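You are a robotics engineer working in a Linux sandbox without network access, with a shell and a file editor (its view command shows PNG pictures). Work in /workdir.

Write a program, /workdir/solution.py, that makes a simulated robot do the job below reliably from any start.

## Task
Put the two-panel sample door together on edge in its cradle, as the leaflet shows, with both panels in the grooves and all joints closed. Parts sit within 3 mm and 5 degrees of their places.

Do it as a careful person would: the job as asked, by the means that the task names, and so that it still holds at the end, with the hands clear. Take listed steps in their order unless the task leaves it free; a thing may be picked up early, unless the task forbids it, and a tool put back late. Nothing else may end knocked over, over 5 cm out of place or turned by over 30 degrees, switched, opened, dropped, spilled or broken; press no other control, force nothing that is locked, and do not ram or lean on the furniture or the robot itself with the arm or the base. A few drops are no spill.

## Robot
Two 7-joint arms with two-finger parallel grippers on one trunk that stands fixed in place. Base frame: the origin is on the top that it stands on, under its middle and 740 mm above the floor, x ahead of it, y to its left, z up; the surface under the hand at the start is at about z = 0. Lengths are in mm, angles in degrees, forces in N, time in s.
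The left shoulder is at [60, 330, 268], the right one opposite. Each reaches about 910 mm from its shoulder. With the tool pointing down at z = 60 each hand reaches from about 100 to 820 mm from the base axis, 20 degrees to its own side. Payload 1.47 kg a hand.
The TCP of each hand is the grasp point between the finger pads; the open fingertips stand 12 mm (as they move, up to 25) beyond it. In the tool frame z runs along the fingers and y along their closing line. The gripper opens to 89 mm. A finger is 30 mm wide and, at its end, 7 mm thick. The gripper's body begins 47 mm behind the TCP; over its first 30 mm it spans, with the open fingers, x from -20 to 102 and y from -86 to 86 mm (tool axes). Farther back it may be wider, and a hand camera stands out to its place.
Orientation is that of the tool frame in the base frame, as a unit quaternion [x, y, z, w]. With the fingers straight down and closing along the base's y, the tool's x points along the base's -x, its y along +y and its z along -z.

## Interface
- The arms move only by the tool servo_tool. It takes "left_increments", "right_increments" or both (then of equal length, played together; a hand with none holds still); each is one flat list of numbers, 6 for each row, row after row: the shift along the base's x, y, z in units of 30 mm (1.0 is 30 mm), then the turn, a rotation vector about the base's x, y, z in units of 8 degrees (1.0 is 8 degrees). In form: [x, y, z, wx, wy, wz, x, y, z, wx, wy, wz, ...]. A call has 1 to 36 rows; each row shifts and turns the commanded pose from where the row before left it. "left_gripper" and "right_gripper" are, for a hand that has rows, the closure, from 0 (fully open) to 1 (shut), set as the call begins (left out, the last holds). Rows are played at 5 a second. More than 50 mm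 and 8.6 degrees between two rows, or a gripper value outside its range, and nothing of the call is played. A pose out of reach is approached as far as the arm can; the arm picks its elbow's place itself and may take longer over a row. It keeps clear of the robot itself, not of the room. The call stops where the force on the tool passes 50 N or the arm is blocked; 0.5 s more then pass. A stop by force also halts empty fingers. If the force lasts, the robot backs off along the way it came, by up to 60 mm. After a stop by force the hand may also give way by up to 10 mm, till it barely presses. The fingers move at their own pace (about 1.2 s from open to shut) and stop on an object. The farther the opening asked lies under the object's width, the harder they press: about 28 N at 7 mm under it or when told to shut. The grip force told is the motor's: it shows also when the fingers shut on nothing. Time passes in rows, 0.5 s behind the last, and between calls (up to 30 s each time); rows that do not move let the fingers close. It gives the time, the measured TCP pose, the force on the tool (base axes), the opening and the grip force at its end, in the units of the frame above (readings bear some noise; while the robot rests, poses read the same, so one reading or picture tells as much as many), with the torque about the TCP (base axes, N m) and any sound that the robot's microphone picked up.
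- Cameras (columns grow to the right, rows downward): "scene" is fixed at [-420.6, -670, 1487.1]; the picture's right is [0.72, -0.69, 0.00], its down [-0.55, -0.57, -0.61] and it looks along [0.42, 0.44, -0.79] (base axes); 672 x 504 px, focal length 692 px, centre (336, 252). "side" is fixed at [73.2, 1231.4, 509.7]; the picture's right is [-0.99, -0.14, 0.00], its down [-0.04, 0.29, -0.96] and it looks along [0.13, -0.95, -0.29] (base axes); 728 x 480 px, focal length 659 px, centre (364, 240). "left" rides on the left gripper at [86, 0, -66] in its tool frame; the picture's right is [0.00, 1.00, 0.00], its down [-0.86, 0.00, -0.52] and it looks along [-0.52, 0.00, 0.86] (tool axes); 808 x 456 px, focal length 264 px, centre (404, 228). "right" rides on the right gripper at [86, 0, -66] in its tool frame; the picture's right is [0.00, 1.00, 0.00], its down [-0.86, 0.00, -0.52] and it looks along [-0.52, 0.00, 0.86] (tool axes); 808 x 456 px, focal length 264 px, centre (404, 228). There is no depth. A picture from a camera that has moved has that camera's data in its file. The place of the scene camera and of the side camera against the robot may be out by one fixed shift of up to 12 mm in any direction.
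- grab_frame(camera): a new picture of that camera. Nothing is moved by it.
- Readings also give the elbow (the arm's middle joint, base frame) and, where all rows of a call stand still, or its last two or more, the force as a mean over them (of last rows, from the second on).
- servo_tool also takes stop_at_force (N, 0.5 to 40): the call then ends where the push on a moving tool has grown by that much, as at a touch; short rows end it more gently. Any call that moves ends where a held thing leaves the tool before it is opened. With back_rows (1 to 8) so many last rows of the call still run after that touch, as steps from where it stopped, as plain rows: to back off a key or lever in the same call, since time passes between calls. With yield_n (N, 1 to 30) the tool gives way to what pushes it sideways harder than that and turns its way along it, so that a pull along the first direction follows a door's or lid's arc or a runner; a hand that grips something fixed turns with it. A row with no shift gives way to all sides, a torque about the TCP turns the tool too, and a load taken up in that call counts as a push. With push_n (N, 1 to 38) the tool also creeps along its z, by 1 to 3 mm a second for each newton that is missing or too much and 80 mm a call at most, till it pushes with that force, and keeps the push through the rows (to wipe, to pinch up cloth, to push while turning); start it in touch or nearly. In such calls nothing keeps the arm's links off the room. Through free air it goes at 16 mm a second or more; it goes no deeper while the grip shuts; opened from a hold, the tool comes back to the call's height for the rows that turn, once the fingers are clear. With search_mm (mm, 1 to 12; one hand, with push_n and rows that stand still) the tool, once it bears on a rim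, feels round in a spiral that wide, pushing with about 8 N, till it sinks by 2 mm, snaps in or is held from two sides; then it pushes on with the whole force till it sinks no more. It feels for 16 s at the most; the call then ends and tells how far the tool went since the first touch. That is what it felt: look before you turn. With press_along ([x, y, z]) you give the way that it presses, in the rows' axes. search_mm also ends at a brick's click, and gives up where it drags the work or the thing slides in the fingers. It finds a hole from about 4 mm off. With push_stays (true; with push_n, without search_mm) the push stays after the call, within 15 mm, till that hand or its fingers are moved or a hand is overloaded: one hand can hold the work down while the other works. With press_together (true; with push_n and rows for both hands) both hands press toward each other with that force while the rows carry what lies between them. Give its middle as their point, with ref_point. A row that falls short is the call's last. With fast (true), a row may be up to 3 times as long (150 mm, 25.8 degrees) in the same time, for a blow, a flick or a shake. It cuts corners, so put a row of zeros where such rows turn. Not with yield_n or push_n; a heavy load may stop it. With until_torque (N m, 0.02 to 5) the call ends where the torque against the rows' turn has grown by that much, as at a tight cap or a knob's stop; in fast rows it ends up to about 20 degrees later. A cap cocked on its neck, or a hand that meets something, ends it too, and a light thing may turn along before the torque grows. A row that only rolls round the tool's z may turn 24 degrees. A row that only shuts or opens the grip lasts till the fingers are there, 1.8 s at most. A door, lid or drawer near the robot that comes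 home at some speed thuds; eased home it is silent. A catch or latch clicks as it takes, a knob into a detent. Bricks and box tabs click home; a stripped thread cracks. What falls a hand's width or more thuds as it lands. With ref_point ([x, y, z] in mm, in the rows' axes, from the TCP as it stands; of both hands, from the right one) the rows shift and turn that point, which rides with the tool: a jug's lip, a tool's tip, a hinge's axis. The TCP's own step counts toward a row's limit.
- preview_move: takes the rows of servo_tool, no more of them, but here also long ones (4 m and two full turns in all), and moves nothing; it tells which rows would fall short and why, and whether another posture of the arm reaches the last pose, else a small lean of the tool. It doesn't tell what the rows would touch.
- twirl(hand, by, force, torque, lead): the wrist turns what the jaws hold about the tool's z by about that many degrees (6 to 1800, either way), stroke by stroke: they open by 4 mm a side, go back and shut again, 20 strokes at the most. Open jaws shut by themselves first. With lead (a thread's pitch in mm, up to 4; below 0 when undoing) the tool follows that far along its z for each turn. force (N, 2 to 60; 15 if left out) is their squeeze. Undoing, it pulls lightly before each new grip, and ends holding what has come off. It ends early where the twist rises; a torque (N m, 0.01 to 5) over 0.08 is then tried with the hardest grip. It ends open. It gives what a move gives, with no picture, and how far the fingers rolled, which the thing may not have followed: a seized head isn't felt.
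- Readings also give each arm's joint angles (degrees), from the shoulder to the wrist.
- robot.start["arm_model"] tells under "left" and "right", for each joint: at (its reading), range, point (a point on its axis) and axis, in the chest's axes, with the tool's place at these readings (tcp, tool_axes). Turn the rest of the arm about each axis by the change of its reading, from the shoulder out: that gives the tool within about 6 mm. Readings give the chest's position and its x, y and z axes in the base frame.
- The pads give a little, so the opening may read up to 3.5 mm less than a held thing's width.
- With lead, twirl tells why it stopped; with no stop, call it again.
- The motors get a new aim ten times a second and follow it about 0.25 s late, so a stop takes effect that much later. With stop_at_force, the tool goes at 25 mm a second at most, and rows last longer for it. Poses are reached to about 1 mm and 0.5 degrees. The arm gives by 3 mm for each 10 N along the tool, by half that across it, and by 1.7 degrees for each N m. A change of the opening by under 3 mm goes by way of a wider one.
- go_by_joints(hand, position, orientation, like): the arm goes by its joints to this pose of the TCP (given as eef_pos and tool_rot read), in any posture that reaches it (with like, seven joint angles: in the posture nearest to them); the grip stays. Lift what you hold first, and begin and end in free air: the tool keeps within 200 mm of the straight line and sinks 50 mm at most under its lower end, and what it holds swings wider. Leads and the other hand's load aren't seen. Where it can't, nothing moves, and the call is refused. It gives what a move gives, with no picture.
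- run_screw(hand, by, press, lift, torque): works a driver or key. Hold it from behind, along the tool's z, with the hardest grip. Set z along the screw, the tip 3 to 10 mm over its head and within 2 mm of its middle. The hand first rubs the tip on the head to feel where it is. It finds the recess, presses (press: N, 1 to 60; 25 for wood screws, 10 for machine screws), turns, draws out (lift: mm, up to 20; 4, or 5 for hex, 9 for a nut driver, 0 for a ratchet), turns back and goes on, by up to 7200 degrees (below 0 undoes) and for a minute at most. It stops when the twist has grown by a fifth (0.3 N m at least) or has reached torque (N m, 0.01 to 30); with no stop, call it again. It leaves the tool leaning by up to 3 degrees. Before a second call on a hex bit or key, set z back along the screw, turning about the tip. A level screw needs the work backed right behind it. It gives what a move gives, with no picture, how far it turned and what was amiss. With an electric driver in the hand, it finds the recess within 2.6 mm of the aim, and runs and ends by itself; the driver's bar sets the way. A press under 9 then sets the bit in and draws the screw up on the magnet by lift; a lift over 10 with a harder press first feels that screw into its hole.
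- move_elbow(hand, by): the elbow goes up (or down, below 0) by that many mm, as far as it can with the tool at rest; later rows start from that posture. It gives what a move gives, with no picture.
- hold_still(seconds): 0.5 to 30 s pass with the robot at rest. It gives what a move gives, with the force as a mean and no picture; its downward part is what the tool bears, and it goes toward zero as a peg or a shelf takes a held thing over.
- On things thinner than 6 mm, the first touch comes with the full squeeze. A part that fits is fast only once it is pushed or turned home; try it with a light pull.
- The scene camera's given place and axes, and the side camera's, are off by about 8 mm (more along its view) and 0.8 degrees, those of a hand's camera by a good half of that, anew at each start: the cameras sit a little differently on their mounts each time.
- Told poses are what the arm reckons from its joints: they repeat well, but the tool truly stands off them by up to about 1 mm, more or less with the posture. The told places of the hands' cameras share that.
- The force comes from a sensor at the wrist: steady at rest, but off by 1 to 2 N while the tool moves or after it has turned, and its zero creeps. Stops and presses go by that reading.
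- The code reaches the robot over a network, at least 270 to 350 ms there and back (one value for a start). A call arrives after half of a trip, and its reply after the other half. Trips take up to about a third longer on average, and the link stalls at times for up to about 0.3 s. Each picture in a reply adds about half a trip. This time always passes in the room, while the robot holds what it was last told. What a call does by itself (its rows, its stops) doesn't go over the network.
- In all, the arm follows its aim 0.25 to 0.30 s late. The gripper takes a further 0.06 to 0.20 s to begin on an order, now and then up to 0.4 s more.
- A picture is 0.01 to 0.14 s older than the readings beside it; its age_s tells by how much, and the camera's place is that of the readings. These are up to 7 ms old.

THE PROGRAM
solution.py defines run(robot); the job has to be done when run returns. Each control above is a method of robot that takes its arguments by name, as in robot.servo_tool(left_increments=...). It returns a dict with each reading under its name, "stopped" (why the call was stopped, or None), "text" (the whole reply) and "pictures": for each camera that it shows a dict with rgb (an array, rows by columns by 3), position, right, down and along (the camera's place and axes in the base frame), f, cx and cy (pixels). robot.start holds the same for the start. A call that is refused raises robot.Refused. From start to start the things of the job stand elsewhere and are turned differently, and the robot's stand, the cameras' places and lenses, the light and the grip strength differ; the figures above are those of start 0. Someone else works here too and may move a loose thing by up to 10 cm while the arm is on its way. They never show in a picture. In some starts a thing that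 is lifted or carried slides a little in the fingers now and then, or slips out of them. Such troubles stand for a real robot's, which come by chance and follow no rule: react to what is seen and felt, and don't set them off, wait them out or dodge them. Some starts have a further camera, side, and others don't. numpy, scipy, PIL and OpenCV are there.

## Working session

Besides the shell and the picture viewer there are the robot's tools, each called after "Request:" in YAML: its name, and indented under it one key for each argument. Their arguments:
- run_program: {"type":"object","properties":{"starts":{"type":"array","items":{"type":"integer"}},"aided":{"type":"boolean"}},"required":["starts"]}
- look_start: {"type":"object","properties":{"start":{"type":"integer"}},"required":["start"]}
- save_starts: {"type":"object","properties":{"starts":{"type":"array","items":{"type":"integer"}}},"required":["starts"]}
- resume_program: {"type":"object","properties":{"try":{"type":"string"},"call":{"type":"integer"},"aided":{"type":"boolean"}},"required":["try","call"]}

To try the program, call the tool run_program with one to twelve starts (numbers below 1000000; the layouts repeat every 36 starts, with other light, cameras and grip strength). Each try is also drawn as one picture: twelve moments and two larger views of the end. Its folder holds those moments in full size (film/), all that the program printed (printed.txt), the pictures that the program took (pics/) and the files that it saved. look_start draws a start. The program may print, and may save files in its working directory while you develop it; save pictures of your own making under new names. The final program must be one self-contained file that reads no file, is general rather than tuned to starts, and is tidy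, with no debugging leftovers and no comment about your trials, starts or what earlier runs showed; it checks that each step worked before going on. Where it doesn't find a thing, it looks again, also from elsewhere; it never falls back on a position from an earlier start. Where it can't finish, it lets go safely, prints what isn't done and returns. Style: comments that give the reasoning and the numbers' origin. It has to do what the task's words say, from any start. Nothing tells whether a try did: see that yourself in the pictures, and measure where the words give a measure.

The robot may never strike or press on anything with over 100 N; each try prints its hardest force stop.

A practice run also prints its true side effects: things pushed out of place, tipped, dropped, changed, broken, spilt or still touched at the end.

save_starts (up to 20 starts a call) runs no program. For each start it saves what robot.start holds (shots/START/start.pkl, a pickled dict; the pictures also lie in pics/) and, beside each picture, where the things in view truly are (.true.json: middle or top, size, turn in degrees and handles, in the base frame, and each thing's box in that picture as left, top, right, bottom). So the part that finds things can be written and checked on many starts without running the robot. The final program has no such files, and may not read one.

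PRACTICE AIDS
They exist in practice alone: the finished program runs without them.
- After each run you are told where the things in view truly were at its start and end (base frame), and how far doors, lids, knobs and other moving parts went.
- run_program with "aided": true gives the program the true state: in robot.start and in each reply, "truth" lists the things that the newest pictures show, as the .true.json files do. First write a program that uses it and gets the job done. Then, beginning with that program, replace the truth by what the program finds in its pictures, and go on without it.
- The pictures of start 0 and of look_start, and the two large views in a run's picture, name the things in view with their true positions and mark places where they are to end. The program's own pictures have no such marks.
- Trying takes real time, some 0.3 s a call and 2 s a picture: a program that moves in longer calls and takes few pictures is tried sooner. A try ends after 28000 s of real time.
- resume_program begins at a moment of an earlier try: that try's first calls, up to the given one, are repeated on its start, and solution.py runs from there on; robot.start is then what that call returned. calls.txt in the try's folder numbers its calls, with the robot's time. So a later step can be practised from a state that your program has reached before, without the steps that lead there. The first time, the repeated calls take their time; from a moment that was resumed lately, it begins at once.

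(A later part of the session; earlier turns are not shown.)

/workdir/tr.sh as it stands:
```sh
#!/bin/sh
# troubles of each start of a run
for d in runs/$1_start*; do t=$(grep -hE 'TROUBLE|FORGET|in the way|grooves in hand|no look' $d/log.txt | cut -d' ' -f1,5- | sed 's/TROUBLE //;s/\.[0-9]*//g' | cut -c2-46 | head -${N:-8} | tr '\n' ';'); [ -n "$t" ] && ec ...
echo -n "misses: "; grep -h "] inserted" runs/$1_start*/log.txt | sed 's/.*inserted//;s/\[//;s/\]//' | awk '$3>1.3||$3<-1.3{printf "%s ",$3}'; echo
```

Request:
run_program:
  starts: [108,111,114,117,120,123,126,129,132,135,138,141]

```text
start 108: the program ran to its end; ended at 991 s after 476 calls; force stops 0; side effects: none; picture: runs/036_start108/film.png
truly, at the start (base frame, mm): grooved door stile middle [170.0, 212.0, 23.0], turned -82.0 degrees; grooved door stile middle [262.0, -175.0, 23.0], turned -89.0 degrees; door end rail middle [451.0, 292.0, 16.0], turned 80.0 degrees; twin-grooved door rail middle [533.0, 228.0, 10.0], turned 172.0 degrees; door end rail middle [373.0, 219.0, 86.0], turned 73.0 degrees; small primed panel middle [320.0, -250.0, 78.0], turned -90.0 degrees; small primed panel middle [390.0, -250.0, 78.0], turned -90.0 degrees; leaflet middle [579.0, -181.0, 133.0], turned -99.0 degrees
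truly, at the end (base frame, mm): grooved door stile middle [325.0, 70.0, 35.0], turned 90.0 degrees; grooved door stile middle [325.0, 70.0, 210.0], turned 90.0 degrees; door end rail middle [325.0, 218.0, 122.0], turned -90.0 degrees; twin-grooved door rail middle [325.0, 70.0, 122.0], turned -90.0 degrees; door end rail middle [325.0, -77.0, 122.0], turned 90.0 degrees; small primed panel middle [325.0, -3.0, 121.0], turned -90.0 degrees; small primed panel middle [325.0, 143.0, 121.0], turned -90.0 degrees; thick washer middle [240.0, -695.0, 24.0], turned -90.0 degrees; thick washer middle [240.0, -745.0, 24.0], turned -90.0 degrees
The door is together.

start 111: the program ran to its end; ended at 1080 s after 518 calls; force stops 0; side effects: none; picture: runs/036_start111/film.png
truly, at the start (base frame, mm): grooved door stile middle [474.0, 148.0, 23.0], turned -118.0 degrees; grooved door stile middle [195.0, -136.0, 23.0], turned -98.0 degrees; door end rail middle [161.0, 120.0, 10.0], turned -81.0 degrees; twin-grooved door rail middle [399.0, 505.0, 10.0], turned -40.0 degrees; door end rail middle [210.0, 305.0, 10.0], turned 168.0 degrees; small primed panel middle [321.0, -300.0, 78.0], turned -90.0 degrees; small primed panel middle [390.0, -300.0, 78.0], turned -90.0 degrees; leaflet middle [556.0, -237.0, 133.0], turned -93.0 degrees
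truly, at the end (base frame, mm): grooved door stile middle [325.0, 20.0, 35.0], turned -90.0 degrees; grooved door stile middle [325.0, 20.0, 210.0], turned 90.0 degrees; door end rail middle [325.0, -127.0, 122.0], turned 89.0 degrees; twin-grooved door rail middle [325.0, 20.0, 122.0], turned 90.0 degrees; door end rail middle [325.0, 168.0, 122.0], turned -90.0 degrees; small primed panel middle [325.0, -53.0, 121.0], turned -90.0 degrees; small primed panel middle [325.0, 95.0, 121.0], turned 90.0 degrees; thick washer middle [240.0, -745.0, 24.0], turned -90.0 degrees
The door is together.

start 114: the program ran to its end; ended at 832 s after 401 calls; force stops 0; side effects: none; picture: runs/036_start114/film.png
truly, at the start (base frame, mm): grooved door stile middle [171.0, 63.0, 23.0], turned -118.0 degrees; grooved door stile middle [191.0, -294.0, 23.0], turned -103.0 degrees; door end rail middle [348.0, 122.0, 33.0], turned -151.0 degrees; twin-grooved door rail middle [483.0, -95.0, 10.0], turned 52.0 degrees; door end rail middle [553.0, 202.0, 10.0], turned -10.0 degrees; small primed panel middle [321.0, -450.0, 78.0], turned -90.0 degrees; small primed panel middle [390.0, -450.0, 78.0], turned -90.0 degrees; leaflet middle [525.0, -450.0, 133.0], turned -90.0 degrees
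truly, at the end (base frame, mm): grooved door stile middle [325.0, -130.0, 35.0], turned -90.0 degrees; grooved door stile middle [326.0, -130.0, 210.0], turned -90.0 degrees; door end rail middle [326.0, -278.0, 122.0], turned 90.0 degrees; twin-grooved door rail middle [325.0, -130.0, 122.0], turned 90.0 degrees; door end rail middle [325.0, 17.0, 122.0], turned -90.0 degrees; small primed panel middle [325.0, -203.0, 121.0], turned 90.0 degrees; small primed panel middle [325.0, -56.0, 121.0], turned 90.0 degrees
The door is together.

start 117: the program ran to its end; ended at 1267 s after 601 calls; force stops 0; side effects: none; picture: runs/036_start117/film.png
truly, at the start (base frame, mm): grooved door stile middle [241.0, 298.0, 23.0], turned -86.0 degrees; grooved door stile middle [210.0, -88.0, 23.0], turned -70.0 degrees; door end rail middle [349.0, 555.0, 10.0], turned -11.0 degrees; twin-grooved door rail middle [47.0, 167.0, 10.0], turned -17.0 degrees; door end rail middle [92.0, 81.0, 10.0], turned -179.0 degrees; small primed panel middle [320.0, -250.0, 78.0], turned -90.0 degrees; small primed panel middle [390.0, -250.0, 78.0], turned -90.0 degrees; leaflet middle [560.0, -117.0, 133.0], turned -95.0 degrees
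truly, at the end (base frame, mm): grooved door stile middle [325.0, 69.0, 35.0], turned 90.0 degrees; grooved door stile middle [325.0, 70.0, 210.0], turned 90.0 degrees; door end rail middle [325.0, -78.0, 122.0], turned 90.0 degrees; twin-grooved door rail middle [325.0, 69.0, 122.0], turned 90.0 degrees; door end rail middle [325.0, 217.0, 122.0], turned -91.0 degrees; small primed panel middle [325.0, 143.0, 121.0], turned 90.0 degrees; small primed panel middle [325.0, -3.0, 121.0], turned -90.0 degrees; thick washer middle [240.0, -695.0, 24.0], turned -90.0 degrees; thick washer middle [240.0, -745.0, 24.0], turned -90.0 degrees
The door is together.

start 120: the program ran to its end; ended at 956 s after 449 calls; force stops 0; side effects: none; picture: runs/036_start120/film.png
truly, at the start (base frame, mm): grooved door stile middle [112.0, 717.0, 23.0], turned -133.0 degrees; grooved door stile middle [230.0, 231.0, 23.0], turned -75.0 degrees; door end rail middle [575.0, 694.0, 10.0], turned -55.0 degrees; twin-grooved door rail middle [179.0, 495.0, 10.0], turned -47.0 degrees; door end rail middle [461.0, 612.0, 10.0], turned -116.0 degrees; small primed panel middle [320.0, 150.0, 78.0], turned -90.0 degrees; small primed panel middle [390.0, 150.0, 78.0], turned -90.0 degrees; leaflet middle [526.0, 337.0, 133.0], turned -90.0 degrees; drilled jig plate middle [324.0, -275.0, 16.0], turned -90.0 degrees
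truly, at the end (base frame, mm): grooved door stile middle [325.0, 470.0, 35.0], turned -90.0 degrees; grooved door stile middle [325.0, 471.0, 210.0], turned -90.0 degrees; door end rail middle [325.0, 618.0, 122.0], turned -90.0 degrees; twin-grooved door rail middle [325.0, 471.0, 122.0], turned 90.0 degrees; door end rail middle [325.0, 323.0, 122.0], turned 90.0 degrees; small primed panel middle [325.0, 397.0, 121.0], turned 90.0 degrees; small primed panel middle [326.0, 544.0, 121.0], turned -90.0 degrees
The door is together.

start 123: the program ran to its end; ended at 922 s after 456 calls; force stops 0; side effects: none; picture: runs/036_start123/film.png
truly, at the start (base frame, mm): grooved door stile middle [243.0, 764.0, 23.0], turned -179.0 degrees; grooved door stile middle [221.0, 218.0, 23.0], turned -89.0 degrees; door end rail middle [483.0, 510.0, 10.0], turned -106.0 degrees; twin-grooved door rail middle [71.0, 538.0, 10.0], turned -171.0 degrees; door end rail middle [524.0, 699.0, 10.0], turned -17.0 degrees; small primed panel middle [320.0, 50.0, 78.0], turned -90.0 degrees; small primed panel middle [390.0, 50.0, 78.0], turned -90.0 degrees; leaflet middle [546.0, 132.0, 133.0], turned -98.0 degrees
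truly, at the end (base frame, mm): grooved door stile middle [325.0, 370.0, 35.0], turned -90.0 degrees; grooved door stile middle [325.0, 370.0, 210.0], turned -90.0 degrees; door end rail middle [325.0, 223.0, 122.0], turned 90.0 degrees; twin-grooved door rail middle [325.0, 370.0, 122.0], turned -90.0 degrees; door end rail middle [325.0, 518.0, 122.0], turned -90.0 degrees; small primed panel middle [325.0, 444.0, 121.0], turned 90.0 degrees; small primed panel middle [326.0, 296.0, 121.0], turned -90.0 degrees
The door is together.

start 126: the program ran to its end; ended at 937 s after 455 calls; force stops 0; side effects: none; picture: runs/036_start126/film.png
truly, at the start (base frame, mm): grooved door stile middle [209.0, 227.0, 23.0], turned -70.0 degrees; grooved door stile middle [208.0, -203.0, 23.0], turned -98.0 degrees; door end rail middle [144.0, 87.0, 10.0], turned 6.0 degrees; twin-grooved door rail middle [411.0, 120.0, 10.0], turned 22.0 degrees; door end rail middle [571.0, 68.0, 10.0], turned -106.0 degrees; small primed panel middle [321.0, -300.0, 78.0], turned -90.0 degrees; small primed panel middle [390.0, -300.0, 78.0], turned -90.0 degrees; leaflet middle [581.0, -288.0, 133.0], turned -88.0 degrees
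truly, at the end (base frame, mm): grooved door stile middle [325.0, 20.0, 35.0], turned 90.0 degrees; grooved door stile middle [325.0, 20.0, 210.0], turned -90.0 degrees; door end rail middle [325.0, 168.0, 122.0], turned -90.0 degrees; twin-grooved door rail middle [325.0, 20.0, 122.0], turned -90.0 degrees; door end rail middle [325.0, -127.0, 122.0], turned 90.0 degrees; small primed panel middle [325.0, -54.0, 121.0], turned -90.0 degrees; small primed panel middle [325.0, 94.0, 121.0], turned -90.0 degrees; thick washer middle [240.0, -745.0, 24.0], turned -90.0 degrees
The door is together.

start 129: the program ran to its end; ended at 1041 s after 498 calls; force stops 0; side effects: none; picture: runs/036_start129/film.png
truly, at the start (base frame, mm): grooved door stile middle [154.0, 583.0, 23.0], turned -76.0 degrees; grooved door stile middle [195.0, 164.0, 23.0], turned -110.0 degrees; door end rail middle [325.0, 421.0, 51.0], turned -90.0 degrees; twin-grooved door rail middle [482.0, 400.0, 10.0], turned -15.0 degrees; door end rail middle [386.0, 562.0, 36.0], turned 165.0 degrees; small primed panel middle [320.0, -50.0, 78.0], turned -90.0 degrees; small primed panel middle [390.0, -50.0, 78.0], turned -90.0 degrees; leaflet middle [560.0, -17.0, 133.0], turned -100.0 degrees
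truly, at the end (base frame, mm): grooved door stile middle [325.0, 270.0, 35.0], turned -90.0 degrees; grooved door stile middle [325.0, 270.0, 210.0], turned 90.0 degrees; door end rail middle [325.0, 417.0, 122.0], turned -90.0 degrees; twin-grooved door rail middle [325.0, 270.0, 122.0], turned 90.0 degrees; door end rail middle [325.0, 122.0, 122.0], turned 90.0 degrees; small primed panel middle [324.0, 344.0, 121.0], turned 90.0 degrees; small primed panel middle [325.0, 197.0, 121.0], turned -90.0 degrees; thick washer middle [240.0, -545.0, 24.0], turned -90.0 degrees; thick washer middle [240.0, -495.0, 24.0], turned -90.0 degrees
The door is together.

start 132: the program ran to its end; ended at 1135 s after 556 calls; force stops 0; side effects: none; picture: runs/036_start132/film.png
truly, at the start (base frame, mm): grooved door stile middle [162.0, 543.0, 23.0], turned -141.0 degrees; grooved door stile middle [194.0, 170.0, 23.0], turned -99.0 degrees; door end rail middle [433.0, 273.0, 10.0], turned -13.0 degrees; twin-grooved door rail middle [599.0, 399.0, 10.0], turned 159.0 degrees; door end rail middle [450.0, 447.0, 10.0], turned 54.0 degrees; small primed panel middle [320.0, -50.0, 78.0], turned -90.0 degrees; small primed panel middle [390.0, -50.0, 78.0], turned -90.0 degrees; leaflet middle [616.0, -8.0, 133.0], turned -90.0 degrees
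truly, at the end (base frame, mm): grooved door stile middle [325.0, 269.0, 35.0], turned 90.0 degrees; grooved door stile middle [326.0, 269.0, 210.0], turned -90.0 degrees; door end rail middle [326.0, 122.0, 122.0], turned 90.0 degrees; twin-grooved door rail middle [325.0, 269.0, 122.0], turned 90.0 degrees; door end rail middle [325.0, 417.0, 122.0], turned -90.0 degrees; small primed panel middle [325.0, 342.0, 121.0], turned 90.0 degrees; small primed panel middle [325.0, 195.0, 121.0], turned -90.0 degrees; thick washer middle [240.0, -545.0, 24.0], turned -90.0 degrees; thick washer middle [240.0, -495.0, 24.0], turned -90.0 degrees
The door is together.

start 135: the program ran to its end; ended at 853 s after 413 calls; force stops 0; side effects: none; picture: runs/036_start135/film.png
truly, at the start (base frame, mm): grooved door stile middle [182.0, 203.0, 23.0], turned 178.0 degrees; grooved door stile middle [152.0, -100.0, 23.0], turned -84.0 degrees; door end rail middle [465.0, 153.0, 10.0], turned -87.0 degrees; twin-grooved door rail middle [427.0, 26.0, 12.0], turned 132.0 degrees; door end rail middle [144.0, 127.0, 10.0], turned -84.0 degrees; small primed panel middle [321.0, -350.0, 78.0], turned -90.0 degrees; small primed panel middle [390.0, -350.0, 78.0], turned -90.0 degrees; leaflet middle [571.0, -322.0, 133.0], turned -94.0 degrees
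truly, at the end (base frame, mm): grooved door stile middle [325.0, -29.0, 35.0], turned -90.0 degrees; grooved door stile middle [325.0, -30.0, 210.0], turned -90.0 degrees; door end rail middle [325.0, -177.0, 122.0], turned 89.0 degrees; twin-grooved door rail middle [325.0, -30.0, 122.0], turned -90.0 degrees; door end rail middle [325.0, 118.0, 122.0], turned -90.0 degrees; small primed panel middle [325.0, 44.0, 121.0], turned 90.0 degrees; small primed panel middle [325.0, -103.0, 121.0], turned -90.0 degrees
The door is together.

start 138: the program ran to its end; ended at 955 s after 452 calls; force stops 0; side effects: none; picture: runs/036_start138/film.png
truly, at the start (base frame, mm): grooved door stile middle [146.0, 136.0, 23.0], turned 88.0 degrees; grooved door stile middle [212.0, -151.0, 23.0], turned -89.0 degrees; door end rail middle [474.0, 194.0, 10.0], turned -73.0 degrees; twin-grooved door rail middle [203.0, 242.0, 36.0], turned -72.0 degrees; door end rail middle [451.0, -8.0, 10.0], turned 174.0 degrees; small primed panel middle [320.0, -350.0, 78.0], turned -90.0 degrees; small primed panel middle [390.0, -350.0, 78.0], turned -90.0 degrees; leaflet middle [567.0, -376.0, 133.0], turned -99.0 degrees
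truly, at the end (base frame, mm): grooved door stile middle [325.0, -30.0, 35.0], turned 90.0 degrees; grooved door stile middle [326.0, -30.0, 210.0], turned -90.0 degrees; door end rail middle [326.0, 117.0, 122.0], turned -90.0 degrees; twin-grooved door rail middle [325.0, -30.0, 122.0], turned 90.0 degrees; door end rail middle [325.0, -178.0, 122.0], turned 90.0 degrees; small primed panel middle [325.0, 44.0, 121.0], turned 90.0 degrees; small primed panel middle [325.0, -104.0, 121.0], turned -90.0 degrees
The door is together.

start 141: the program ran to its end; ended at 840 s after 416 calls; force stops 0; side effects: none; picture: runs/036_start141/film.png
truly, at the start (base frame, mm): grooved door stile middle [629.0, 476.0, 23.0], turned 75.0 degrees; grooved door stile middle [160.0, 174.0, 23.0], turned -94.0 degrees; door end rail middle [385.0, 727.0, 28.0], turned -119.0 degrees; twin-grooved door rail middle [155.0, 683.0, 10.0], turned -51.0 degrees; door end rail middle [173.0, 468.0, 10.0], turned 22.0 degrees; small primed panel middle [320.0, 50.0, 78.0], turned -90.0 degrees; small primed panel middle [390.0, 50.0, 78.0], turned -90.0 degrees; leaflet middle [536.0, 3.0, 133.0], turned -94.0 degrees
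truly, at the end (base frame, mm): grooved door stile middle [325.0, 370.0, 35.0], turned -90.0 degrees; grooved door stile middle [326.0, 370.0, 210.0], turned 90.0 degrees; door end rail middle [325.0, 518.0, 122.0], turned -90.0 degrees; twin-grooved door rail middle [325.0, 370.0, 122.0], turned 90.0 degrees; door end rail middle [325.0, 223.0, 122.0], turned 90.0 degrees; small primed panel middle [325.0, 297.0, 121.0], turned -90.0 degrees; small primed panel middle [325.0, 444.0, 121.0], turned -90.0 degrees
The door is together.
```

```bash
cd /workdir; ./tr.sh 036
```

```text
108: c136 == advance middle rail endrail [452 292 ;c200 grooves in hand 0 [1 1];c316 something nearby has moved;
111: c82 FORGET rail [210 304 9];c82 a part is no longer where it was;c129 a part has slipped out of the fingers;c130 FORGET stile [473 146 75];c206 a part has slipped out of the fingers;c207 FORGET twin [464 296 109];
117: c92 no look at [ 47 167 8] [-0 0 0];c156 no look at [ 47 167 9] [-0 0 0];c229 grooves in hand 0 [0 0];c236 grooves in hand 1 [0 0];c242 grooves in hand 0 [1 0];c248 grooves in hand 1 [1 0];c294 grooves in hand 0 [-1 0];c301 grooves in hand 1 [-1 1 ];
120: c48 no look at [325 469 -0 ] [-0 0 0];c231 grooves in hand 0 [-1 0 ];
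123: c151 a part has slipped out of the fingers;c152 FORGET twin [304 435 194];
126: c240 the fingers met something on their way d;c257 FORGET endrail [143 87 10];
129: c83 == advance bottom stile endrail [324 420 ;c127 FORGET endrail [270 700 22 ];
132: c102 a part has slipped out of the fingers;c103 FORGET stile [160 542 83];c184 grooves in hand 1 [1 1];c225 a part has slipped out of the fingers;c226 FORGET endrail [419 183 217];c264 a part has slipped out of the fingers;c265 FORGET endrail [449 447 79];c314 grooves in hand 0 [-0 2];
138: c83 == advance bottom stile twin [203 241 36];
141: c84 no look at [628 476 22] [ 0 -0 0];
misses: -2.28 3.73 16.42 
```

Request:
run_program:
  starts: [109,112,115,118,121,124,127,130,133,136,139,142]

```text
start 109: the program ran to its end; ended at 848 s after 407 calls; force stops 0; side effects: none; picture: runs/037_start109/film.png
truly, at the start (base frame, mm): grooved door stile middle [202.0, 429.0, 23.0], turned 101.0 degrees; grooved door stile middle [167.0, -54.0, 23.0], turned -92.0 degrees; door end rail middle [473.0, 235.0, 10.0], turned 52.0 degrees; twin-grooved door rail middle [166.0, 197.0, 10.0], turned 87.0 degrees; door end rail middle [514.0, 120.0, 10.0], turned -135.0 degrees; small primed panel middle [321.0, -250.0, 78.0], turned -90.0 degrees; small primed panel middle [390.0, -250.0, 78.0], turned -90.0 degrees; leaflet middle [562.0, -274.0, 133.0], turned -84.0 degrees
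truly, at the end (base frame, mm): grooved door stile middle [325.0, 70.0, 35.0], turned -90.0 degrees; grooved door stile middle [325.0, 70.0, 210.0], turned -90.0 degrees; door end rail middle [325.0, 217.0, 122.0], turned -90.0 degrees; twin-grooved door rail middle [325.0, 70.0, 122.0], turned -90.0 degrees; door end rail middle [325.0, -78.0, 122.0], turned 90.0 degrees; small primed panel middle [325.0, 143.0, 121.0], turned 90.0 degrees; small primed panel middle [325.0, -3.0, 121.0], turned -90.0 degrees; thick washer middle [240.0, -695.0, 24.0], turned -90.0 degrees; thick washer middle [240.0, -745.0, 24.0], turned -90.0 degrees
The door is together.

start 112: the program ran to its end; ended at 820 s after 400 calls; force stops 0; side effects: none; picture: runs/037_start112/film.png
truly, at the start (base frame, mm): grooved door stile middle [252.0, 142.0, 23.0], turned -94.0 degrees; grooved door stile middle [230.0, -316.0, 23.0], turned -94.0 degrees; door end rail middle [101.0, -129.0, 10.0], turned 166.0 degrees; twin-grooved door rail middle [554.0, 29.0, 10.0], turned 126.0 degrees; door end rail middle [432.0, -105.0, 12.0], turned 67.0 degrees; small primed panel middle [321.0, -400.0, 78.0], turned -90.0 degrees; small primed panel middle [390.0, -400.0, 78.0], turned -90.0 degrees; leaflet middle [619.0, -372.0, 133.0], turned -91.0 degrees; drilled jig plate middle [324.0, -825.0, 16.0], turned -90.0 degrees
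truly, at the end (base frame, mm): grooved door stile middle [325.0, -80.0, 35.0], turned 90.0 degrees; grooved door stile middle [326.0, -80.0, 210.0], turned -90.0 degrees; door end rail middle [325.0, 68.0, 122.0], turned -91.0 degrees; twin-grooved door rail middle [325.0, -80.0, 122.0], turned 90.0 degrees; door end rail middle [326.0, -228.0, 122.0], turned 90.0 degrees; small primed panel middle [326.0, -153.0, 121.0], turned 90.0 degrees; small primed panel middle [325.0, -7.0, 121.0], turned 90.0 degrees
The door is together.

start 115: the program ran to its end; ended at 933 s after 448 calls; force stops 0; side effects: none; picture: runs/037_start115/film.png
truly, at the start (base frame, mm): grooved door stile middle [259.0, 240.0, 23.0], turned -89.0 degrees; grooved door stile middle [181.0, -131.0, 23.0], turned -68.0 degrees; door end rail middle [264.0, 184.0, 55.0], turned -91.0 degrees; twin-grooved door rail middle [509.0, 224.0, 10.0], turned -99.0 degrees; door end rail middle [415.0, 48.0, 10.0], turned -163.0 degrees; small primed panel middle [321.0, -250.0, 78.0], turned -90.0 degrees; small primed panel middle [390.0, -250.0, 78.0], turned -90.0 degrees; leaflet middle [576.0, -115.0, 133.0], turned -90.0 degrees
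truly, at the end (base frame, mm): grooved door stile middle [325.0, 70.0, 35.0], turned 90.0 degrees; grooved door stile middle [325.0, 70.0, 210.0], turned 90.0 degrees; door end rail middle [325.0, 217.0, 122.0], turned -90.0 degrees; twin-grooved door rail middle [325.0, 70.0, 122.0], turned 90.0 degrees; door end rail middle [325.0, -78.0, 122.0], turned 90.0 degrees; small primed panel middle [325.0, 143.0, 121.0], turned 90.0 degrees; small primed panel middle [325.0, -4.0, 121.0], turned -90.0 degrees; thick washer middle [240.0, -695.0, 24.0], turned -90.0 degrees; thick washer middle [240.0, -745.0, 24.0], turned -90.0 degrees
The door is together.

start 118: the program ran to its end; ended at 911 s after 470 calls; force stops 0; side effects: none; picture: runs/037_start118/film.png
truly, at the start (base frame, mm): grooved door stile middle [259.0, 621.0, 23.0], turned -90.0 degrees; grooved door stile middle [201.0, 161.0, 23.0], turned -107.0 degrees; door end rail middle [422.0, 661.0, 36.0], turned -17.0 degrees; twin-grooved door rail middle [193.0, 494.0, 10.0], turned -2.0 degrees; door end rail middle [60.0, 508.0, 10.0], turned -53.0 degrees; small primed panel middle [320.0, 50.0, 78.0], turned -90.0 degrees; small primed panel middle [390.0, 50.0, 78.0], turned -90.0 degrees; leaflet middle [557.0, 30.0, 133.0], turned -83.0 degrees
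truly, at the end (base frame, mm): grooved door stile middle [325.0, 369.0, 35.0], turned -90.0 degrees; grooved door stile middle [325.0, 369.0, 210.0], turned 90.0 degrees; door end rail middle [325.0, 222.0, 122.0], turned 91.0 degrees; twin-grooved door rail middle [325.0, 369.0, 122.0], turned 90.0 degrees; door end rail middle [325.0, 517.0, 122.0], turned -90.0 degrees; small primed panel middle [324.0, 443.0, 121.0], turned -90.0 degrees; small primed panel middle [324.0, 296.0, 121.0], turned -90.0 degrees
The door is together.

start 121: the program ran to its end; ended at 842 s after 411 calls; force stops 0; side effects: none; picture: runs/037_start121/film.png
truly, at the start (base frame, mm): grooved door stile middle [243.0, 311.0, 23.0], turned -96.0 degrees; grooved door stile middle [191.0, -104.0, 23.0], turned -90.0 degrees; door end rail middle [107.0, 133.0, 10.0], turned 18.0 degrees; twin-grooved door rail middle [431.0, 193.0, 10.0], turned -159.0 degrees; door end rail middle [568.0, 282.0, 10.0], turned -22.0 degrees; small primed panel middle [321.0, -250.0, 78.0], turned -90.0 degrees; small primed panel middle [390.0, -250.0, 78.0], turned -90.0 degrees; leaflet middle [556.0, -221.0, 133.0], turned -103.0 degrees
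truly, at the end (base frame, mm): grooved door stile middle [325.0, 70.0, 35.0], turned 90.0 degrees; grooved door stile middle [325.0, 70.0, 210.0], turned 90.0 degrees; door end rail middle [325.0, 217.0, 122.0], turned -91.0 degrees; twin-grooved door rail middle [325.0, 70.0, 122.0], turned 90.0 degrees; door end rail middle [325.0, -78.0, 122.0], turned 89.0 degrees; small primed panel middle [325.0, -3.0, 121.0], turned -90.0 degrees; small primed panel middle [325.0, 143.0, 121.0], turned 90.0 degrees; thick washer middle [240.0, -695.0, 24.0], turned -90.0 degrees; thick washer middle [240.0, -745.0, 24.0], turned -90.0 degrees
The door is together.

start 124: the program ran to its end; ended at 1427 s after 670 calls; force stops 0; side effects: none; picture: runs/037_start124/film.png
truly, at the start (base frame, mm): grooved door stile middle [564.0, 314.0, 23.0], turned 141.0 degrees; grooved door stile middle [164.0, -203.0, 23.0], turned -79.0 degrees; door end rail middle [493.0, 103.0, 10.0], turned 68.0 degrees; twin-grooved door rail middle [180.0, 104.0, 10.0], turned -151.0 degrees; door end rail middle [485.0, -25.0, 10.0], turned -9.0 degrees; small primed panel middle [321.0, -350.0, 78.0], turned -90.0 degrees; small primed panel middle [390.0, -350.0, 78.0], turned -90.0 degrees; leaflet middle [577.0, -381.0, 133.0], turned -79.0 degrees
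truly, at the end (base frame, mm): grooved door stile middle [325.0, -30.0, 35.0], turned -90.0 degrees; grooved door stile middle [325.0, -30.0, 210.0], turned -90.0 degrees; door end rail middle [325.0, 118.0, 122.0], turned -90.0 degrees; twin-grooved door rail middle [325.0, -30.0, 122.0], turned -90.0 degrees; door end rail middle [325.0, -177.0, 122.0], turned 90.0 degrees; small primed panel middle [325.0, 43.0, 121.0], turned -90.0 degrees; small primed panel middle [325.0, -104.0, 121.0], turned -90.0 degrees
The door is together.

start 127: the program ran to its end; ended at 970 s after 487 calls; force stops 0; side effects: none; picture: runs/037_start127/film.png
truly, at the start (base frame, mm): grooved door stile middle [203.0, 325.0, 23.0], turned -109.0 degrees; grooved door stile middle [219.0, -80.0, 23.0], turned -90.0 degrees; door end rail middle [429.0, 224.0, 10.0], turned -12.0 degrees; twin-grooved door rail middle [537.0, 238.0, 10.0], turned -113.0 degrees; door end rail middle [417.0, 43.0, 10.0], turned -30.0 degrees; small primed panel middle [321.0, -250.0, 78.0], turned -90.0 degrees; small primed panel middle [390.0, -250.0, 78.0], turned -90.0 degrees; leaflet middle [606.0, -200.0, 133.0], turned -91.0 degrees
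truly, at the end (base frame, mm): grooved door stile middle [325.0, 71.0, 35.0], turned -90.0 degrees; grooved door stile middle [325.0, 70.0, 210.0], turned 90.0 degrees; door end rail middle [325.0, -77.0, 122.0], turned 90.0 degrees; twin-grooved door rail middle [325.0, 70.0, 122.0], turned 90.0 degrees; door end rail middle [325.0, 218.0, 122.0], turned -90.0 degrees; small primed panel middle [325.0, -4.0, 121.0], turned -90.0 degrees; small primed panel middle [325.0, 144.0, 121.0], turned -90.0 degrees; thick washer middle [240.0, -695.0, 24.0], turned -90.0 degrees; thick washer middle [240.0, -745.0, 24.0], turned -90.0 degrees
The door is together.

start 130: the program ran to its end; ended at 927 s after 436 calls; force stops 0; side effects: none; picture: runs/037_start130/film.png
truly, at the start (base frame, mm): grooved door stile middle [177.0, 100.0, 23.0], turned -99.0 degrees; grooved door stile middle [248.0, -148.0, 23.0], turned -89.0 degrees; door end rail middle [350.0, 173.0, 32.0], turned 46.0 degrees; twin-grooved door rail middle [345.0, 403.0, 10.0], turned -58.0 degrees; door end rail middle [421.0, 165.0, 10.0], turned -134.0 degrees; small primed panel middle [321.0, -350.0, 78.0], turned -90.0 degrees; small primed panel middle [390.0, -350.0, 78.0], turned -90.0 degrees; leaflet middle [528.0, -329.0, 133.0], turned -87.0 degrees
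truly, at the end (base frame, mm): grooved door stile middle [325.0, -30.0, 35.0], turned -90.0 degrees; grooved door stile middle [326.0, -30.0, 210.0], turned -90.0 degrees; door end rail middle [326.0, -177.0, 122.0], turned 90.0 degrees; twin-grooved door rail middle [326.0, -30.0, 122.0], turned 90.0 degrees; door end rail middle [325.0, 118.0, 122.0], turned -90.0 degrees; small primed panel middle [326.0, 44.0, 121.0], turned 90.0 degrees; small primed panel middle [326.0, -103.0, 121.0], turned -90.0 degrees
The door is together.

start 133: the program ran to its end; ended at 1656 s after 766 calls; force stops 1, the hardest at 50 N; side effects: none; picture: runs/037_start133/film.png
truly, at the start (base frame, mm): grooved door stile middle [143.0, 623.0, 23.0], turned -123.0 degrees; grooved door stile middle [198.0, 244.0, 23.0], turned -97.0 degrees; door end rail middle [454.0, 693.0, 22.0], turned 140.0 degrees; twin-grooved door rail middle [542.0, 636.0, 10.0], turned 26.0 degrees; door end rail middle [595.0, 769.0, 10.0], turned 52.0 degrees; small primed panel middle [320.0, 150.0, 78.0], turned -90.0 degrees; small primed panel middle [390.0, 150.0, 78.0], turned -90.0 degrees; leaflet middle [535.0, 270.0, 133.0], turned -86.0 degrees
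truly, at the end (base frame, mm): grooved door stile middle [325.0, 469.0, 35.0], turned -90.0 degrees; grooved door stile middle [198.0, 244.0, 23.0], turned -97.0 degrees; door end rail middle [454.0, 692.0, 22.0], turned 139.0 degrees; twin-grooved door rail middle [542.0, 636.0, 10.0], turned 25.0 degrees; door end rail middle [595.0, 769.0, 10.0], turned 52.0 degrees; small primed panel middle [320.0, 150.0, 78.0], turned -90.0 degrees; small primed panel middle [390.0, 150.0, 78.0], turned -90.0 degrees
Giving up: a part is no longer where it was.
Not in place: middle rail, right end rail, left end rail, left panel, right panel, top stile.

start 136: the program ran to its end; ended at 917 s after 448 calls; force stops 0; side effects: none; picture: runs/037_start136/film.png
truly, at the start (base frame, mm): grooved door stile middle [17.0, 606.0, 23.0], turned -83.0 degrees; grooved door stile middle [172.0, 201.0, 23.0], turned -99.0 degrees; door end rail middle [220.0, 748.0, 32.0], turned 105.0 degrees; twin-grooved door rail middle [198.0, 831.0, 10.0], turned -54.0 degrees; door end rail middle [137.0, 694.0, 14.0], turned -167.0 degrees; small primed panel middle [270.0, 100.0, 78.0], turned -90.0 degrees; small primed panel middle [339.0, 100.0, 78.0], turned -90.0 degrees; leaflet middle [531.0, 223.0, 133.0], turned -87.0 degrees
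truly, at the end (base frame, mm): grooved door stile middle [275.0, 421.0, 35.0], turned -90.0 degrees; grooved door stile middle [275.0, 421.0, 210.0], turned 90.0 degrees; door end rail middle [275.0, 568.0, 122.0], turned -90.0 degrees; twin-grooved door rail middle [275.0, 421.0, 122.0], turned -90.0 degrees; door end rail middle [275.0, 273.0, 122.0], turned 90.0 degrees; small primed panel middle [275.0, 495.0, 121.0], turned 90.0 degrees; small primed panel middle [275.0, 347.0, 121.0], turned -90.0 degrees
The door is together.

start 139: the program ran to its end; ended at 980 s after 442 calls; force stops 0; side effects: none; picture: runs/037_start139/film.png
truly, at the start (base frame, mm): grooved door stile middle [144.0, 85.0, 23.0], turned -178.0 degrees; grooved door stile middle [187.0, -342.0, 23.0], turned -107.0 degrees; door end rail middle [154.0, 200.0, 10.0], turned 97.0 degrees; twin-grooved door rail middle [313.0, 168.0, 36.0], turned 85.0 degrees; door end rail middle [462.0, -58.0, 10.0], turned 122.0 degrees; small primed panel middle [320.0, -450.0, 78.0], turned -90.0 degrees; small primed panel middle [390.0, -450.0, 78.0], turned -90.0 degrees; drilled jig plate middle [324.0, -875.0, 16.0], turned -90.0 degrees; thick washer middle [240.0, -895.0, 24.0], turned -90.0 degrees; leaflet middle [552.0, -469.0, 133.0], turned -82.0 degrees; thick washer middle [240.0, -945.0, 24.0], turned -90.0 degrees
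truly, at the end (base frame, mm): grooved door stile middle [325.0, -130.0, 35.0], turned -90.0 degrees; grooved door stile middle [325.0, -130.0, 210.0], turned -90.0 degrees; door end rail middle [326.0, 18.0, 122.0], turned -90.0 degrees; twin-grooved door rail middle [326.0, -130.0, 122.0], turned -90.0 degrees; door end rail middle [325.0, -277.0, 122.0], turned 90.0 degrees; small primed panel middle [326.0, -204.0, 121.0], turned 90.0 degrees; small primed panel middle [326.0, -56.0, 121.0], turned 90.0 degrees
The door is together.

start 142: the program ran to its end; ended at 946 s after 482 calls; force stops 0; side effects: none; picture: runs/037_start142/film.png
truly, at the start (base frame, mm): grooved door stile middle [287.0, 218.0, 23.0], turned 175.0 degrees; grooved door stile middle [216.0, -149.0, 23.0], turned -102.0 degrees; door end rail middle [530.0, 24.0, 10.0], turned 135.0 degrees; twin-grooved door rail middle [582.0, 268.0, 10.0], turned -2.0 degrees; door end rail middle [572.0, -22.0, 22.0], turned -120.0 degrees; small primed panel middle [321.0, -350.0, 78.0], turned -90.0 degrees; small primed panel middle [390.0, -350.0, 78.0], turned -90.0 degrees; leaflet middle [562.0, -313.0, 133.0], turned -94.0 degrees
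truly, at the end (base frame, mm): grooved door stile middle [325.0, -30.0, 35.0], turned -90.0 degrees; grooved door stile middle [325.0, -30.0, 210.0], turned 90.0 degrees; door end rail middle [325.0, 118.0, 122.0], turned -91.0 degrees; twin-grooved door rail middle [325.0, -29.0, 122.0], turned 90.0 degrees; door end rail middle [325.0, -177.0, 122.0], turned 90.0 degrees; small primed panel middle [324.0, -102.0, 121.0], turned -90.0 degrees; small primed panel middle [324.0, 45.0, 121.0], turned -90.0 degrees
The door is together.
```

```bash
cd /workdir; ./tr.sh 037; grep -B5 -A3 "fingers met" runs/036_start126/log.txt | grep -v " leg "| cut -c1-220; grep "pick\|recheck endrail" runs/036_start126/log.txt | sed -n 3,8p | cut -c1-180
```

```text
115: c84 == advance bottom stile endrail [264 182 ;
124: c109 a part has slipped out of the fingers;c110 FORGET stile [325 -29 103];c126 FORGET endrail [493 103 9];c230 something nearby has moved;c421 a part has slipped out of the fingers;c422 FORGET panel [440 -78 351];
127: c255 a part has slipped out of the fingers;c256 FORGET endrail [338 212 199];c312 grooves in hand 1 [0 1];
130: c150 grooves in hand 0 [1 1];c200 grooves in hand 1 [-0 1];c207 grooves in hand 0 [-0 1];c264 grooves in hand 1 [-0 1];
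133: c47 no look at [325 469 0] [-0 0 0];c166 the right arm was stopped on its way;c176 no look at [449 286 20 ] [-0 -0 0];c176 no look at [449 286 20 ] [ 0 -0 0];c176 no look at [449 286 20 ] [0 0 0];c176 no look at [449 286 20 ] [-0 0 0];c176 no look at [449 286 20 ] [-0 0 0];c427 grooves in hand 1 [ 1 -0];
136: c48 no look at [274 420 0 ] [-0 0 0];c152 grooves in hand 1 [0 2];c203 grooves in hand 0 [-1 0];
139: c237 grooves in hand 1 [-0 1];
142: c160 grooves in hand 1 [1 0];
misses: 136.7 1.98 138.84 136.67 137.41 139. 
[c240 p56 t504 u93] text {} t: 504.9 left_eef_pos: [143.7, 87.5, 42.4] left_tool_rot: [0.647, 0.718, -0.167, 0.196] left_wrist_force: [0.3, 0.3, 1.7] left_torque: [0.06, -0.05, 0.02] left_opening: 69.2 left_grip_force: 0
[c240 p56 t504 u93] slide left [ 0.4 0. -70. -0. -0. 0. ] left [ -0. 0.2 -12.8 -0.2 0.4 0. ] F [0.3 0.3 1.7] open 69.20 stopped in row 14 (left hand): the force on the tool changed by as much as was asked; the commanded 
[c240 p56 t504 u93] TROUBLE the fingers met something on their way down
[c241 p56 t508 u93] slide left [-0.4 -0. 70. 0. 0. 0. ] left [ 0. 0.3 -0.1 -0. 0.1 0.1] F [-0.1 -0.2 0. ] open 69.20
[c182 p45 t387 u80] recheck endrail 2 [571.84 66.49 9.14] (array([ 0.4 , 0.21, 0.49, -0.11, -0.04, -0.01]), np.float64(0.87))
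[c182 p45 t387 u85] pick left cost 4.73 tcp [18.46 0. -5.53] z [-0.71 0. 0.71] width 45.00 to [ 325. -128. 122.] 69.00 69.00
[c229 p55 t480 u91] recheck endrail 2 [143.9 88.42 10.04] (array([-0.06, -1.32, 0.23, 0.03, 0.02, -0.02]), np.float64(0.75))
[c229 p55 t480 u92] pick left cost 17.46 tcp [-19.36 0. -0.67] z [0.87 0. 0.5 ] width 45.00 to [326. 167. 122.] 69.00 69.00
[c274 p65 t575 u110] recheck endrail 2 [202.43 69.37 9.47] (array([-0.28, -0.17, -0.01, 0.03, 0.06, -0.02]), np.float64(0.8))
[c274 p65 t575 u112] pick left cost 5.12 tcp [19.41 0. 5.52] z [-0.71 0. 0.71] width 45.00 to [326. 167. 122.] 69.00 69.00
```

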